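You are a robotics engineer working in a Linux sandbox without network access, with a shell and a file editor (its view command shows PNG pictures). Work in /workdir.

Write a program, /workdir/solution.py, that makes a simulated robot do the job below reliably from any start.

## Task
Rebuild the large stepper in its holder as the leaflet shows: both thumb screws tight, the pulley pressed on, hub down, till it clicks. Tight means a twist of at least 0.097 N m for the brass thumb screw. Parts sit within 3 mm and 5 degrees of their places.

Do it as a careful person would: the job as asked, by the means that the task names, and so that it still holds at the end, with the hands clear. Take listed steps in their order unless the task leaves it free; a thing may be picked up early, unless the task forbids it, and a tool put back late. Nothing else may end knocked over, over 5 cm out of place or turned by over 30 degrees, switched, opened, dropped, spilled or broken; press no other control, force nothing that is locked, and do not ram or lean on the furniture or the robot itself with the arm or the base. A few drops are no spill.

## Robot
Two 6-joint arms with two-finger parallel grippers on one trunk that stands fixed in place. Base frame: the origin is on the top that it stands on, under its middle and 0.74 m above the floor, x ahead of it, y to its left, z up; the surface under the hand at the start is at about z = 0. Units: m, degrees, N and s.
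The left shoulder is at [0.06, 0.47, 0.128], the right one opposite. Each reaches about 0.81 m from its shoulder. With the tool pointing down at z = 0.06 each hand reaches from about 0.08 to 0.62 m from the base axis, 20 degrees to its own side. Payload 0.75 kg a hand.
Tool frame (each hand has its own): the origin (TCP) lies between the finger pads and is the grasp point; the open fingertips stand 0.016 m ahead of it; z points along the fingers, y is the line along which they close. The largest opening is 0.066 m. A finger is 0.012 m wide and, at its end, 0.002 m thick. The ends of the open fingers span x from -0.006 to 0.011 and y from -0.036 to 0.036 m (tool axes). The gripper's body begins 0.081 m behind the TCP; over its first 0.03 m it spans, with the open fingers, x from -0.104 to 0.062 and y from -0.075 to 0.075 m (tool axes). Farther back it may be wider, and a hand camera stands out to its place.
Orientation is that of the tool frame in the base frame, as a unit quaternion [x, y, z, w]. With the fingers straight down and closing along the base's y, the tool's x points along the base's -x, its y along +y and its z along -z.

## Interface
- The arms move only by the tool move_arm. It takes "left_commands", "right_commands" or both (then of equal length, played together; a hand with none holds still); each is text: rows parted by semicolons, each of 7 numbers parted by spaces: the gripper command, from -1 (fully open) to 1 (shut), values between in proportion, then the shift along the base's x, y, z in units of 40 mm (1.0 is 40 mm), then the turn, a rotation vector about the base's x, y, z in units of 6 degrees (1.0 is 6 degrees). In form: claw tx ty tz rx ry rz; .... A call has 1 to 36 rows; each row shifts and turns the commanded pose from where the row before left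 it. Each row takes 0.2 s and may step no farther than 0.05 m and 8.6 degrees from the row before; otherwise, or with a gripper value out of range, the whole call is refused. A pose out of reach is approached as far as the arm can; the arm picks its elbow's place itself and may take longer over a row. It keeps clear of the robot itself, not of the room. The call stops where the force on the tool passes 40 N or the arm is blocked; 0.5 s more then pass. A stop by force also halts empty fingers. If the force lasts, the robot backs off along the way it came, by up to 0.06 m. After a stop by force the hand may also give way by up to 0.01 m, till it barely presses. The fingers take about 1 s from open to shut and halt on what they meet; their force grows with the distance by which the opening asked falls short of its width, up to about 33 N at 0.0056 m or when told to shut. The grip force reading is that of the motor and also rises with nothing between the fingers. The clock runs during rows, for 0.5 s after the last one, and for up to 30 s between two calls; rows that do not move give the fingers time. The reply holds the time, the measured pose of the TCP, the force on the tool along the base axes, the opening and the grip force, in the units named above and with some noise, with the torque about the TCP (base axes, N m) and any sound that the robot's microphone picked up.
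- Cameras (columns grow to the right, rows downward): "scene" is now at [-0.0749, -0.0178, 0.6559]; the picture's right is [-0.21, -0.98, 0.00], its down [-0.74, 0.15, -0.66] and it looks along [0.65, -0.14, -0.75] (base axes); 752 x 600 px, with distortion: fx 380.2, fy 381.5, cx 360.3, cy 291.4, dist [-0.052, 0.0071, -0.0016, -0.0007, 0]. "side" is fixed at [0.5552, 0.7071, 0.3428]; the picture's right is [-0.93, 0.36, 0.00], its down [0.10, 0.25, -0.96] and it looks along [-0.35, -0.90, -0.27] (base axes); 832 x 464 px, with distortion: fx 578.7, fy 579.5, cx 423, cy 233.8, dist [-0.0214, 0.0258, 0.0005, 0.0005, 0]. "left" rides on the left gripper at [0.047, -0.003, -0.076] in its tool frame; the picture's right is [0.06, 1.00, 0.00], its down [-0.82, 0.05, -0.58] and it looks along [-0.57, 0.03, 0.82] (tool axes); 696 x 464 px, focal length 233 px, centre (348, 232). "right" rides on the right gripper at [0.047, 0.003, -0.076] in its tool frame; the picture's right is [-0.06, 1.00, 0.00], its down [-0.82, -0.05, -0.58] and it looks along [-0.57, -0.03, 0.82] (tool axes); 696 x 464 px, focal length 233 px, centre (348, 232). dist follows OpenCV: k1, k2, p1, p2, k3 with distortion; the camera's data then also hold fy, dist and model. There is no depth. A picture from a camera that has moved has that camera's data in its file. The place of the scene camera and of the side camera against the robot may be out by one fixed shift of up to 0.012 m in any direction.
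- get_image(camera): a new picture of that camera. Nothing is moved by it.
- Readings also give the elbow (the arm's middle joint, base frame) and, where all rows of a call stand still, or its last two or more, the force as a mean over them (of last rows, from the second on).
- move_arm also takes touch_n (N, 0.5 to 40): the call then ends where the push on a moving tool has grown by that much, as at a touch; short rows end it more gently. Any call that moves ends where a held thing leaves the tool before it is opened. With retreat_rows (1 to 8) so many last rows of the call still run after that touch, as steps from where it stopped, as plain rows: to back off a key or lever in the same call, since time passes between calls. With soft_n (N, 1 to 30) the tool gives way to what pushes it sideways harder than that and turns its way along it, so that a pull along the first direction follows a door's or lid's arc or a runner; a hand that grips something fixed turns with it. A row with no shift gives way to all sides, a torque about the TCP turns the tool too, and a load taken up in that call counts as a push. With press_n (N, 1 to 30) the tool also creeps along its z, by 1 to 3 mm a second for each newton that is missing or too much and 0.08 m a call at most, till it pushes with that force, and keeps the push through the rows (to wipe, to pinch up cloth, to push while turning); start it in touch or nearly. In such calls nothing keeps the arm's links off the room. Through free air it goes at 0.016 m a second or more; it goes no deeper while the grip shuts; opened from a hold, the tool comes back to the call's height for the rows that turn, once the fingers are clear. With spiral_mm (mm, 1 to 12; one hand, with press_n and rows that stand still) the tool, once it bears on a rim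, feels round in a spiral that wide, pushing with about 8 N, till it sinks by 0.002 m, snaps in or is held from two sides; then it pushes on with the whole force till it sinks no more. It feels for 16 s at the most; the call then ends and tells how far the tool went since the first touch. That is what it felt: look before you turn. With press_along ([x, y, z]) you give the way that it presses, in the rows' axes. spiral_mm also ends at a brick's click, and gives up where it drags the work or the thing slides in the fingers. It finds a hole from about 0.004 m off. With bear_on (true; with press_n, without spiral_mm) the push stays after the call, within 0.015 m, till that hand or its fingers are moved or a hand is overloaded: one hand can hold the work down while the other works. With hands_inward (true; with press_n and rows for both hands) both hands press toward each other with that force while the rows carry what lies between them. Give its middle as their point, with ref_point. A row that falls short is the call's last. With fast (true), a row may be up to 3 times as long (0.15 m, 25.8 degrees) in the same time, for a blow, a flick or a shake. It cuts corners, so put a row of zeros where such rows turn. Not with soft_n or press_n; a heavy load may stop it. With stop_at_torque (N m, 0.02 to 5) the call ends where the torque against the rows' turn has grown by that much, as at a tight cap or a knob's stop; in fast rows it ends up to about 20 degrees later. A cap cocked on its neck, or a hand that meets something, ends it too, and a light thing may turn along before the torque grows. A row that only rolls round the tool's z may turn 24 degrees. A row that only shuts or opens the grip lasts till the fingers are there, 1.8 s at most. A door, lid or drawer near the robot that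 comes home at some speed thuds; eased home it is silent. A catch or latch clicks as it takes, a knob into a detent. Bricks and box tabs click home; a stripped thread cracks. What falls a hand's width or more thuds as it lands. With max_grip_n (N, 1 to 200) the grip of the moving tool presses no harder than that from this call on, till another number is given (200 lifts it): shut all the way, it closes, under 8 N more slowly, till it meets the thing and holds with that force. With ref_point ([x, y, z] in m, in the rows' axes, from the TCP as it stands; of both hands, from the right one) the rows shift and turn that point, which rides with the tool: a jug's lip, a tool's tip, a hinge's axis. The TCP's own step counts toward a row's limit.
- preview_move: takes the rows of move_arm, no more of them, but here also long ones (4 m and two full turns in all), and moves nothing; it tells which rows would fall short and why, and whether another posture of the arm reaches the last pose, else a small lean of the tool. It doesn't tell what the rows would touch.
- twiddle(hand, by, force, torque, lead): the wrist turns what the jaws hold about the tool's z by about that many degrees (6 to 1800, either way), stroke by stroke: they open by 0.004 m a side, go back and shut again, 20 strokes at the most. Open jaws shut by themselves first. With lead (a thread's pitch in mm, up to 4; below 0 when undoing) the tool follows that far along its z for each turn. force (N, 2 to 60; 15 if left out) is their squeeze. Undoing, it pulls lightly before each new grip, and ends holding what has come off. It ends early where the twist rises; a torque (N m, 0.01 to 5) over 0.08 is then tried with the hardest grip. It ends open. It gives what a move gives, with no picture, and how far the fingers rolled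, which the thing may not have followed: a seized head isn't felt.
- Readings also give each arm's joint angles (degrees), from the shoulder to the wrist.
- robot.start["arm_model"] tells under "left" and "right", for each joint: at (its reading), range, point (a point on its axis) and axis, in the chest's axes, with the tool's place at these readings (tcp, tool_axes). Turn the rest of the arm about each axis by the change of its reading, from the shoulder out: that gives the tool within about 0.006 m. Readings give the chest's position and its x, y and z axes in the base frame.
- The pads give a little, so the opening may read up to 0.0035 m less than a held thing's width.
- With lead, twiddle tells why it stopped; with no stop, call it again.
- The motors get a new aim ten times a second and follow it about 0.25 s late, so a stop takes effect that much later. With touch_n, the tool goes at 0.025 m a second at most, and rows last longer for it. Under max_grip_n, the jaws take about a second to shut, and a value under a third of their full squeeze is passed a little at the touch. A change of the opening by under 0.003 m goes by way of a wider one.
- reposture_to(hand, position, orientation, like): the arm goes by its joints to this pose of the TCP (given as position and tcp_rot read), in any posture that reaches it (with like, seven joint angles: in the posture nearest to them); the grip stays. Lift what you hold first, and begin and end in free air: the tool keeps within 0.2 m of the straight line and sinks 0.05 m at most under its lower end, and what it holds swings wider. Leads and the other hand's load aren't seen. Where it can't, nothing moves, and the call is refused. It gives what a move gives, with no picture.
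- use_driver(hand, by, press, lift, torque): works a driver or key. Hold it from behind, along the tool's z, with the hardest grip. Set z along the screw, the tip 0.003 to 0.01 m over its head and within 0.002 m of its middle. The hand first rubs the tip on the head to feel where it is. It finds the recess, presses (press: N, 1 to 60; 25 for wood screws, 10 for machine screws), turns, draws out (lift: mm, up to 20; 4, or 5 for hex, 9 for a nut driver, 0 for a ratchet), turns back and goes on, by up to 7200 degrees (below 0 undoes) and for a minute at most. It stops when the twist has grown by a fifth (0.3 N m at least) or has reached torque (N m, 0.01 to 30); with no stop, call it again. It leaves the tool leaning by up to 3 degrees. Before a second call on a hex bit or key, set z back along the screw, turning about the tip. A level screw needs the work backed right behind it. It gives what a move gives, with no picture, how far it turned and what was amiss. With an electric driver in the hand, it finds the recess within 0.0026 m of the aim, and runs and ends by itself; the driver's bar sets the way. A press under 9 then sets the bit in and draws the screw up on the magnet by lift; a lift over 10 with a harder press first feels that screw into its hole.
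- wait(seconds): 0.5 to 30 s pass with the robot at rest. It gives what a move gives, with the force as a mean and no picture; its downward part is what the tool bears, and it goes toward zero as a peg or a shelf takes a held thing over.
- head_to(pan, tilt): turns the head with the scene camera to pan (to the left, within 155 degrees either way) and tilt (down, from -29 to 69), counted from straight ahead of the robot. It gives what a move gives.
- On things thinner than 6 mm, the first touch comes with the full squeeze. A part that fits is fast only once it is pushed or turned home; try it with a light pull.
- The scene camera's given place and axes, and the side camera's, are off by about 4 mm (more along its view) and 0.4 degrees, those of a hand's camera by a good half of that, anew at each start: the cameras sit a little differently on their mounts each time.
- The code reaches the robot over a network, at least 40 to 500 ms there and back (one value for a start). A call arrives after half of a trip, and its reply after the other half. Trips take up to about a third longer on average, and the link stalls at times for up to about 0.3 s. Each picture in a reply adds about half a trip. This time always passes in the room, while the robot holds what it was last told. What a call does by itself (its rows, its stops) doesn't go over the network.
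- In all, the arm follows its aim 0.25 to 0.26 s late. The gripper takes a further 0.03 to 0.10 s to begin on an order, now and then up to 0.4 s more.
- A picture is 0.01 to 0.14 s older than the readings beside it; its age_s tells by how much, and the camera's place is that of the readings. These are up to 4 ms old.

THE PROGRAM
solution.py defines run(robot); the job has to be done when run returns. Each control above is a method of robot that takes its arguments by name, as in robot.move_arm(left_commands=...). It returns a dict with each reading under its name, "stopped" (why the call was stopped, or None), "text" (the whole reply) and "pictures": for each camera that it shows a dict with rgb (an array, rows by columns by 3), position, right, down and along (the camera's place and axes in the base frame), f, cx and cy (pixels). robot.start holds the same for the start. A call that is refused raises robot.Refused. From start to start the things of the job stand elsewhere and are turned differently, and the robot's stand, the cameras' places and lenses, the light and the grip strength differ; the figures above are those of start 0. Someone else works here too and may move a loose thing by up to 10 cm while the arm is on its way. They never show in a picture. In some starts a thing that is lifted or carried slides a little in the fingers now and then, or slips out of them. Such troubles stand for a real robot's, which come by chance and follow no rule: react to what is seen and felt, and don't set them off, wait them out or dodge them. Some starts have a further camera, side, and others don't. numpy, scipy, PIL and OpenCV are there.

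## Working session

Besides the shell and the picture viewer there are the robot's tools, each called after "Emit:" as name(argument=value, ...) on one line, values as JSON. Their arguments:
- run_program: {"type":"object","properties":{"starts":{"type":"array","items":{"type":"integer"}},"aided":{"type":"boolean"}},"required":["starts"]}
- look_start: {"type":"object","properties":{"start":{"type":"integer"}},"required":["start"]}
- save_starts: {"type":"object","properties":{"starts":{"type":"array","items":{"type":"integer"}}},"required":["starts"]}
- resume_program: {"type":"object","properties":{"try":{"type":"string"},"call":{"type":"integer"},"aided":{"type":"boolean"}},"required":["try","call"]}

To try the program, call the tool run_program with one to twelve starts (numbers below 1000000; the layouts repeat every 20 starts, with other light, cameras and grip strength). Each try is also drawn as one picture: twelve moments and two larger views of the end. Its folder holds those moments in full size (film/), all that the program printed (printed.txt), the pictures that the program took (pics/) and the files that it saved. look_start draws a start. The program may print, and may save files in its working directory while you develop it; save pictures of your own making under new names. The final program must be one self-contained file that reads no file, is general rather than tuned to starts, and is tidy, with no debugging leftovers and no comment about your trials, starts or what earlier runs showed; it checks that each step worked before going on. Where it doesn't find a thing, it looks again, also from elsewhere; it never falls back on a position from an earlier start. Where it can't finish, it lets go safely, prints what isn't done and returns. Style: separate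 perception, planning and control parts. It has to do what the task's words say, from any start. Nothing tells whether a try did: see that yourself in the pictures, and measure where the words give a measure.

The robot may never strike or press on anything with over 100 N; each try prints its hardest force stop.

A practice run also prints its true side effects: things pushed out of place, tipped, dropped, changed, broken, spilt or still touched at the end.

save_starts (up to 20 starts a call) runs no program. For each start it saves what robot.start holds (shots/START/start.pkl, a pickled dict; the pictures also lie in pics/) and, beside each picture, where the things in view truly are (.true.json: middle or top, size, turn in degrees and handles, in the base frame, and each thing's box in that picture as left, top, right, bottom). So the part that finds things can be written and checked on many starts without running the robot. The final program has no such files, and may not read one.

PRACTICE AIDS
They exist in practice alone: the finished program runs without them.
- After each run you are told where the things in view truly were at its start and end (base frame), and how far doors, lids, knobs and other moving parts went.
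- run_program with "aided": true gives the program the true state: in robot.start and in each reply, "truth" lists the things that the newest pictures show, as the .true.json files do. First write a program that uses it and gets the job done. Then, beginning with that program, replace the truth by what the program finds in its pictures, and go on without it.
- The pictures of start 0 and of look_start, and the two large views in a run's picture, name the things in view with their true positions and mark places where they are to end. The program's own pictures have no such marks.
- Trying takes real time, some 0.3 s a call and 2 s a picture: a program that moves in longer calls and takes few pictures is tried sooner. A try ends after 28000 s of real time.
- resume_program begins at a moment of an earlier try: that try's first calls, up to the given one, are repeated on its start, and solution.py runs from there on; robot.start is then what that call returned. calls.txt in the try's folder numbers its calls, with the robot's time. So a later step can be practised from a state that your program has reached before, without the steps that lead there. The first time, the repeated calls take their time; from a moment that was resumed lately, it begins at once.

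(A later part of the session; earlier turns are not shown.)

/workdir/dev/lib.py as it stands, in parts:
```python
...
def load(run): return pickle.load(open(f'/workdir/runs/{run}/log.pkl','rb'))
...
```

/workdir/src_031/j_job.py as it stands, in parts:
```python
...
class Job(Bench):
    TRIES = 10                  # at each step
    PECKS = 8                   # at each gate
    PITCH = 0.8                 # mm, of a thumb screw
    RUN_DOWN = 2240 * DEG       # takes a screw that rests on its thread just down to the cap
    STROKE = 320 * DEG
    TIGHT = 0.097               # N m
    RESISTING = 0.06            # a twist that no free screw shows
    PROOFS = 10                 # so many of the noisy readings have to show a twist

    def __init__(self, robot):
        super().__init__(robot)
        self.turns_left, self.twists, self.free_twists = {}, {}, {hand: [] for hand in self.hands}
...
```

```bash
cd /workdir && ls runs/031_start700/pics | grep png | awk -F_ '$1>300 && $1<400' | tr '\n' ' '; echo; sed -n 285,312p runs/031_start706/calls.txt | tr '\n' ';'; echo; sed -n 305,345p runs/031_start700/calls.txt | tr '\n' ';'; cat src/h_control.py
```

```text
307_left.png 309_left.png 319_left.png 321_left.png 332_left.png 334_left.png 344_scene.png 346_left.png 348_left.png 350_left.png 352_left.png 354_left.png 368_left.png 370_left.png 393_left.png 395_left.png 397_left.png 399_left.png 
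285 475.9 s move_arm;286 476.2 s get_image;287 477.8 s move_arm;288 478.1 s get_image;289 479.4 s move_arm;290 480.6 s move_arm;291 481.8 s move_arm;292 482.8 s move_arm;293 483.8 s move_arm;294 484.8 s move_arm;295 485.9 s move_arm;296 486.8 s move_arm;297 487.8 s move_arm;298 488.8 s move_arm;299 489.8 s move_arm;300 490.8 s move_arm;301 491.8 s move_arm;302 493.0 s move_arm;303 494.0 s move_arm;304 495.0 s move_arm;305 496.0 s move_arm;306 497.1 s move_arm;307 498.3 s move_arm;308 500.5 s move_arm;309 505.9 s move_arm;310 511.3 s move_arm;311 511.6 s get_image;312 513.3 s move_arm;
305 432.9 s get_image;306 436.9 s move_arm;307 437.0 s get_image;308 440.4 s move_arm;309 440.5 s get_image;310 443.7 s move_arm;311 443.7 s get_image;312 445.1 s move_arm;313 445.2 s get_image;314 446.4 s move_arm;315 446.5 s get_image;316 447.5 s move_arm;317 448.3 s move_arm;318 449.1 s move_arm;319 449.9 s move_arm;320 450.6 s move_arm;321 451.4 s move_arm;322 452.1 s move_arm;323 452.9 s move_arm;324 453.8 s move_arm;325 455.4 s move_arm;326 457.9 s move_arm;327 459.1 s move_arm;328 459.1 s get_image;329 460.4 s move_arm;330 460.4 s get_image;331 461.5 s move_arm;332 462.2 s move_arm;333 463.0 s move_arm;334 463.7 s move_arm;335 464.5 s move_arm;336 465.3 s move_arm;337 466.1 s move_arm;338 466.8 s move_arm;339 467.6 s move_arm;340 468.3 s move_arm;341 469.1 s move_arm;342 469.8 s move_arm;343 470.6 s move_arm;344 471.3 s move_arm;345 472.1 s move_arm;

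# =============================================================================
# Control: moving a soft arm to where it is wanted
# =============================================================================
class Trouble(Exception):
    """A step didn't work."""


def claw_for(opening):
    return float(np.clip(1 - 2 * opening / FULL_OPENING, -1, 1))


class Slack:
    """A Kalman filter for how far the joints come to rest behind their aim."""
    AIM, CENTRE, FRICTION, SAG = (slice(k, k + 6) for k in (0, 6, 12, 18))
    GIVE = np.array([0, 2.2, 1.6, 3.3, 3.3, 0]) * DEG       # for each kg of load and m of lever

    def __init__(self, linkage):
        self.linkage, self.load = linkage, 0.0
        self.state = np.r_[np.zeros(12), 0.25, 0.68, 0.4, 0.09, 0.08, 0.25, 0, 1.9, 1.5, 1.8, 1.8, 0] * DEG
        self.P = np.diag(np.r_[np.zeros(6), np.full(6, 0.08), 0.04, 0.1, 0.06, 0.03, 0.03, 0.04, 0, 0.3, 0.4, 0.8, 0.8, 0] * DEG) ** 2

    def terms(self, angles, heading):
        """The lag as a matrix on the state, and the part of it that the load adds."""
        axes, jacobian = self.linkage.forward(angles)[:3, :3], self.linkage.jacobian(angles)
        lever = axes[2] @ jacobian[:3]
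        by_aim = -np.linalg.pinv(jacobian, 1e-3) @ np.block([[axes.T, np.zeros((3, 3))], [np.zeros((3, 3)), np.eye(3)]])
        return np.hstack([by_aim, np.eye(6), np.diag(heading), np.diag(lever)]), self.load * self.GIVE * lever

    def lag(self, angles, heading):
        """heading: the way that each joint turned last, or zero for one that is to stay without creeping."""
        matrix, by_load = self.terms(angles, heading)
        return matrix @ self.state + by_load

    def doubt_aim(self):
        self.P[self.AIM], self.P[:, self.AIM] = 0, 0
        self.P[self.AIM, self.AIM] = spread((4, 4, 8), 1)

    def drift(self, amount):
        self.P[self.AIM, self.AIM] += spread(0.03, 0.01)
        self.P[self.CENTRE, self.CENTRE] += np.eye(6) * amount ** 2

    def learn(self, angles, heading, lag, moved):
        """Takes in the lag of the joints that moved. Gives how far the robot's aim lies from the one kept here."""
        matrix, by_load = self.terms(angles, heading)
        matrix, surprise = matrix[moved], (lag - by_load - matrix @ self.state)[moved]
        noise = matrix[:, self.AIM] @ spread(0.8, 0.08) @ matrix[:, self.AIM].T + np.eye(len(matrix)) * (0.08 * DEG) ** 2
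        expected = matrix @ self.P @ matrix.T + noise
        expected *= max(1.0, surprise @ np.linalg.solve(expected, surprise) / 16)
        gain = self.P @ matrix.T @ np.linalg.inv(expected)
        self.state += gain @ surprise
        self.P -= gain @ matrix @ self.P
        offset, self.state[self.AIM] = self.state[self.AIM].copy(), 0
        return offset


class Arm:
    """Drives one hand. Rows are steps from the robot's last aim, so that aim is kept here."""
    MOST_ROWS = 36
    GRID = 0.1 * MM         # the robot keeps its aim to this
    DEAD = 0.05 * DEG       # a joint is left alone for less than this
    STICKY = np.array([0.25, 0.1, 0.25, 0, 0, 0]) * DEG     # and a large one for less than this, if others can make up
    FEEL = 5 * DEG
    CARE = 1 / np.r_[0.3 * MM, 0.3 * MM, 2 * MM, 0.7 * DEG, 0.7 * DEG, 0.3 * DEG]

    def __init__(self, robot, hand):
        self.robot, self.hand, self.linkage = robot, hand, hand.linkage
        self.claw = -1.0
        self.slack = Slack(self.linkage)
        self.reply, self.heard = robot.start, ""
        self.guess_aim()

    def reading(self, what):
        return np.asarray(self.reply[f"{self.hand.name}_{what}"])

    def guess_aim(self):
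        self.aim = self.linkage.forward(self.hand.angles + self.slack.lag(self.hand.angles, np.zeros(6)))
        self.slack.doubt_aim()

    def note(self, reply):
        self.reply = reply
        self.heard += " ".join(line for line in reply["text"].splitlines() if line.startswith("heard"))
        self.hand.note_reading(read_pose(reply, self.hand.name))
        self.hand.opening = float(self.reading("opening"))
        return reply

    def send(self, aims, still=0):
        """Plays aims as rows, as many as each needs, and then rows that stand still."""
        rows = []
        for aim in aims:
            start = self.aim
            count = int(max(np.linalg.norm((aim - start)[:3, 3]) / 0.048,
                            np.linalg.norm(rotation_vector(aim @ inverse(start))) / (8.4 * DEG))) + 1
            for share in np.arange(1, count + 1) / count:
                goal = blend(start, aim, share)
                shift = np.round((goal - self.aim)[:3, 3] / self.GRID) * self.GRID
                rows.append(np.r_[shift / 0.04, rotation_vector(goal @ inverse(self.aim)) / (6 * DEG)])
                self.aim = pose(self.aim[:3, 3] + shift, goal[:3, :3])
        self.play(rows + [np.zeros(6)] * still)

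    def play(self, rows, **options):
        for part in np.array_split(rows, (len(rows) - 1) // self.MOST_ROWS + 1):
            text = "; ".join(" ".join(f"{value:.5f}" for value in (self.claw, *row)) for row in part)
            reply = self.note(self.robot.move_arm(**{self.hand.name + "_commands": text}, **options))
            if reply["stopped"] or "out of reach" in reply["text"]:
                self.guess_aim()
            if reply["stopped"]:
                raise Trouble(f"the {self.hand.name} arm was stopped: {reply['stopped']}")

    def follow_angles(self, targets, still=1, free=True):
        """Takes the joints through angles, aiming past each by its slack. free: nothing is being touched."""
        start = passed = self.hand.angles
        heading, stretch, doubled, aims = np.zeros(6), np.zeros(6), np.zeros(6, bool), []
        for target in targets:
            step = np.where(np.abs(target - passed) > self.DEAD, target - passed, 0)
            back = step * heading < 0
            stretch, doubled = np.where(back, 0, stretch) + np.abs(step), doubled | back
            heading, passed = np.where(step, np.sign(step), heading), passed + step
            aims.append(self.linkage.forward(passed + self.slack.lag(passed, heading)))
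        self.send(aims, still)
        self.slack.drift(0.02 * DEG + 0.002 * np.linalg.norm(self.hand.angles - start))
        moved = stretch > np.where(doubled, 2.0, 0.4) * DEG
        if free and moved.any():
            offset = self.slack.learn(self.hand.angles, heading, self.linkage.solve(self.aim) - self.hand.angles, moved)
            self.aim = pose(offset[:3]) @ self.aim @ turn(offset[3:])

    def paced(self, corners, step):
        """Joint angles along straight lines through true poses, at most step apart and closer at the ends."""
        lengths = [max(np.linalg.norm((B - A)[:3, 3]) / step, np.linalg.norm(rotation_vector(B @ inverse(A))) / (7.5 * DEG), 1e-6)
                   for A, B in zip(corners, corners[1:])]
        marks = np.r_[0, np.cumsum(lengths)]
        paces = np.ones(int(np.ceil(marks[-1])))
        if len(paces) > 2 and step > 5 * MM:
            paces = np.r_[0.4, paces[1:], 0.5, 0.25]
        places = np.interp(np.cumsum(paces) / paces.sum() * marks[-1], marks, np.arange(len(corners)))
        numbers = np.minimum(places.astype(int), len(corners) - 2)
        return [self.hand.angles_for(blend(corners[k], corners[k + 1], place - k)) for k, place in zip(numbers, places)]

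    def travel(self, goal, load=()):
        """Up, across and down, with a pause before each change of way so that the joints catch up."""
        route = plan_route(self.hand, goal, load)
        up, across = self.paced([self.hand.T, route[0]], 0.025), self.paced(route, 0.04)
        self.follow_angles(up + across + across[-1:] * 2 + self.paced([route[-1], goal], 0.025), still=2)

    def move(self, goal, step=0.01, **options):
        self.follow_angles(self.paced([self.hand.T, goal], step), **options)

    def bring(self, work, goal, step=0.008, **options):
        """Brings work, a frame that rides with the tool, to the goal. The wrist makes up for joints that stay."""
        hand = self.hand
        riding = inverse(hand.T) @ work
        target = hand.angles_for(goal @ inverse(riding))
        stays = np.abs(target - hand.angles) < self.STICKY
        motion = self.CARE[:, None] * (adjoint(inverse(riding)) @ self.linkage.jacobian(target))
        target[~stays] += np.linalg.lstsq(motion[:, ~stays], motion[:, stays] @ (target - hand.angles)[stays], rcond=None)[0]
        target[stays] = hand.angles[stays]
        self.move(hand.pose_for(target), step, **options)

    def relax(self, sink=0.0):
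        """Aims at where it is, or that much lower, so that it neither pushes nor creeps."""
        angles = self.hand.angles
        self.send([raised(self.linkage.forward(angles + self.slack.lag(angles, np.zeros(6))), -sink)])

    def set_opening(self, opening, squeeze=200):
        self.claw = claw_for(opening)
        self.play([np.zeros(6)], max_grip_n=squeeze)

    def roll(self, angle):
        """Turns the last joint alone."""
        count = int(np.ceil(abs(angle) / (23 * DEG)))
        self.aim = self.aim @ turn(Z * angle)
        self.play([np.r_[0, 0, 0, self.aim[:3, 2] * angle / count / (6 * DEG)]] * count)

    def feel(self):
        """One short roll. Gives the torque that it took (N m), the joint's own friction included."""
        self.roll(self.FEEL)
        return -float(self.reading("wrist_torque") @ self.hand.T[:3, 2])
```

```bash
cd /workdir && python - <<'E'
import cv2,numpy as np,glob,json
def crop(f):
    a=cv2.imread(f); c=a[90:290,228:468]; c=cv2.resize(c,None,fx=1.6,fy=1.6,interpolation=cv2.INTER_CUBIC); cv2.putText(c,f[14:17]+' '+f.split('/')[-1][:3],(5,20),0,.6,(0,0,255),2); 
    j=json.load(open(f[:-4]+'.json')); print(f,j['position'],j['along'])
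    return c
r1=[crop('runs/031_start700/pics/%s_left.png'%n) for n in ('321','332','334','354')]
r2=[crop('runs/031_start706/pics/%s_right.png'%n) for n in ('294','306','311','328')]
cv2.imwrite('v/a.png',np.vstack([np.hstack(r1),np.hstack(r2)]))
E
grep -n "def twist_grip" -A32 src/g_planning.py
```

```text
runs/031_start700/pics/321_left.png [0.4147, -0.0223, 0.1847] [-0.1634, 0.5261, -0.8345]
runs/031_start700/pics/332_left.png [0.4136, -0.0221, 0.1985] [-0.1668, 0.5243, -0.8351]
runs/031_start700/pics/334_left.png [0.4139, -0.0219, 0.1862] [-0.1657, 0.5248, -0.8349]
runs/031_start700/pics/354_left.png [0.3968, 0.0645, 0.1801] [0.0676, -0.5896, -0.8048]
runs/031_start706/pics/294_right.png [0.4749, -0.0064, 0.1888] [-0.4223, -0.1886, -0.8866]
runs/031_start706/pics/306_right.png [0.476, -0.0081, 0.1893] [-0.4204, -0.1848, -0.8883]
runs/031_start706/pics/311_right.png [0.4743, -0.0076, 0.1885] [-0.4295, -0.1864, -0.8837]
runs/031_start706/pics/328_right.png [0.3897, -0.0327, 0.1752] [0.6509, 0.1563, -0.7429]
66:def twist_grip(heading, tilt, roll):
67-    """Takes a thumb screw's head halfway between the pads' middle and the axis that the wrist rolls about."""
68-    low = SCREW.grip[0]
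69-    T = pose(Z * (low + 3) * MM) @ tool_pose(heading, tilt) @ turn(Z * roll) @ pose(np.array([-PAD_MIDDLE / 2, 0, 3 - FINGERTIP]) * MM)
70-    return Grip(T, Z * low * MM, SCREW.width * MM)
71-
72-
73-def grips(kind, T):
74-    """The ways to take a part that rests at T."""
75-    headings = np.array((90, 270) if kind is REAR_CAP else range(0, 360, 90 if kind.symmetry else 20)) * DEG    # never on the plug
76-    if is_upright(T):
77-        return [top_grip(kind, heading, tilt * DEG) for heading in headings for tilt in (-15, 0, 10, 20, 30, 38, 45)]
78-    if not kind.symmetry and quarters_tipped(T) == 1:
79-        headings = np.arctan2(T[2, 1], T[2, 0]) + np.array([0, np.pi])
80-    found = [waist_grip(kind, heading, tilt * DEG) for heading in headings for tilt in range(-180, 180, 5)]
81-    if kind is ROTOR:
82-        found += [end_grip(heading * DEG, side) for heading in range(0, 360, 10) for side in (1, -1)]
83-    return [grip for grip in found if slant(T @ grip.T) < STEEPEST]
84-
85-
86-@functools.lru_cache(maxsize=32)
87-def gripper_points(opening):
88-    """Points all over the fingers, and over the gripper's body up to the wrist, in the tool's frame."""
89-    fingers = np.vstack([finger_section(opening, side, back) for side in (1, -1) for back in (0, 6, 14, 24, 36, 50, 64)])
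90-    across = np.linspace(-75, 75, 11)
91-    front = [(x, y, -81) for x in np.linspace(-104, 62, 12) for y in across]
92-    sides = [(x, y, z) for x in (-104, 62) for y in across for z in (-96, -111)]
93-    wrist = [(*point, z) for point in circle(45, count=8)[0] for z in (-150, -200)]
94-    return fingers * MM, np.array(front + sides + wrist) * MM
95-
96-
97-class Obstacles:
98-    """The table's things as outlines with heights, and the leaflet as a slope."""
```

View /workdir/v/a.png

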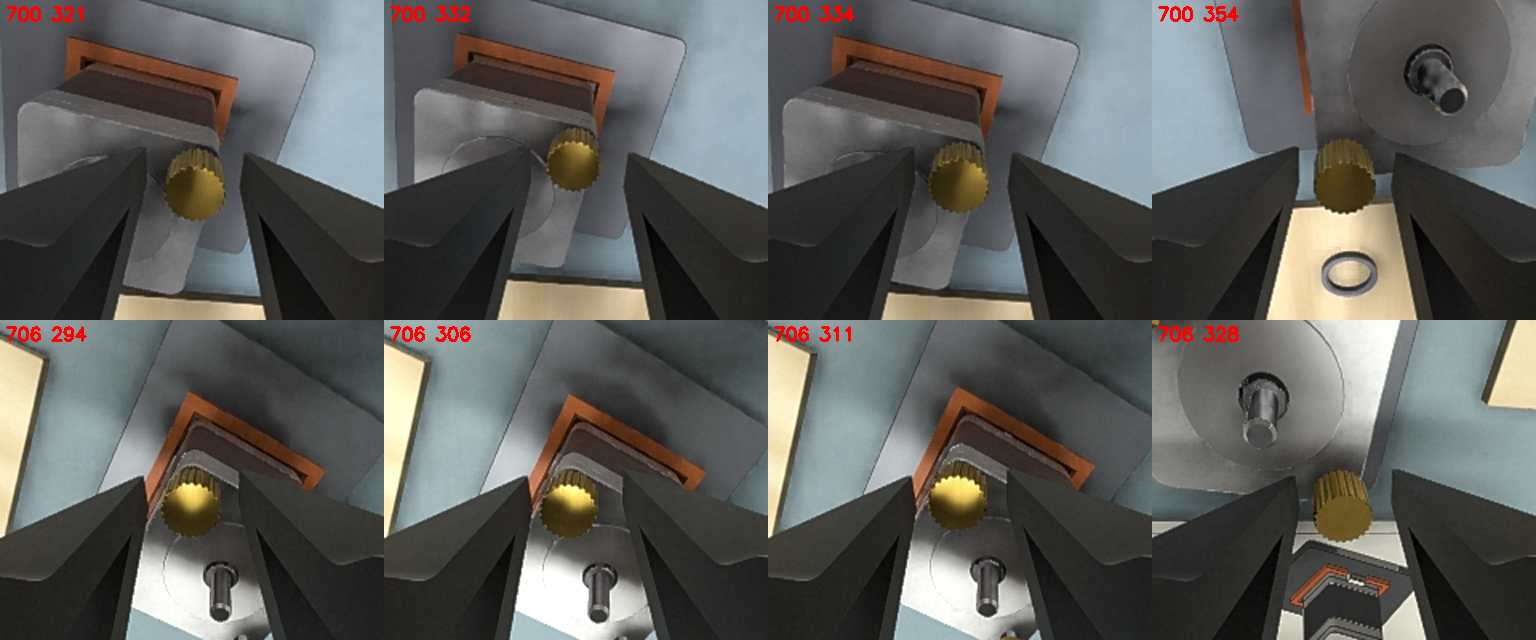

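```bash
cd /workdir && sed -i 's/    RUN_DOWN = 2240 \* DEG /    RUN_DOWN = 2200 * DEG /' src/j_job.py && grep -n RUN_DOWN src/j_job.py
python build.py dev dev/x_inj.py
```

```text
316:    RUN_DOWN = 2200 * DEG       # takes a screw that rests on its thread just down to the cap
458:        self.turns_left[thing] = self.RUN_DOWN
built dev 2555 lines
```

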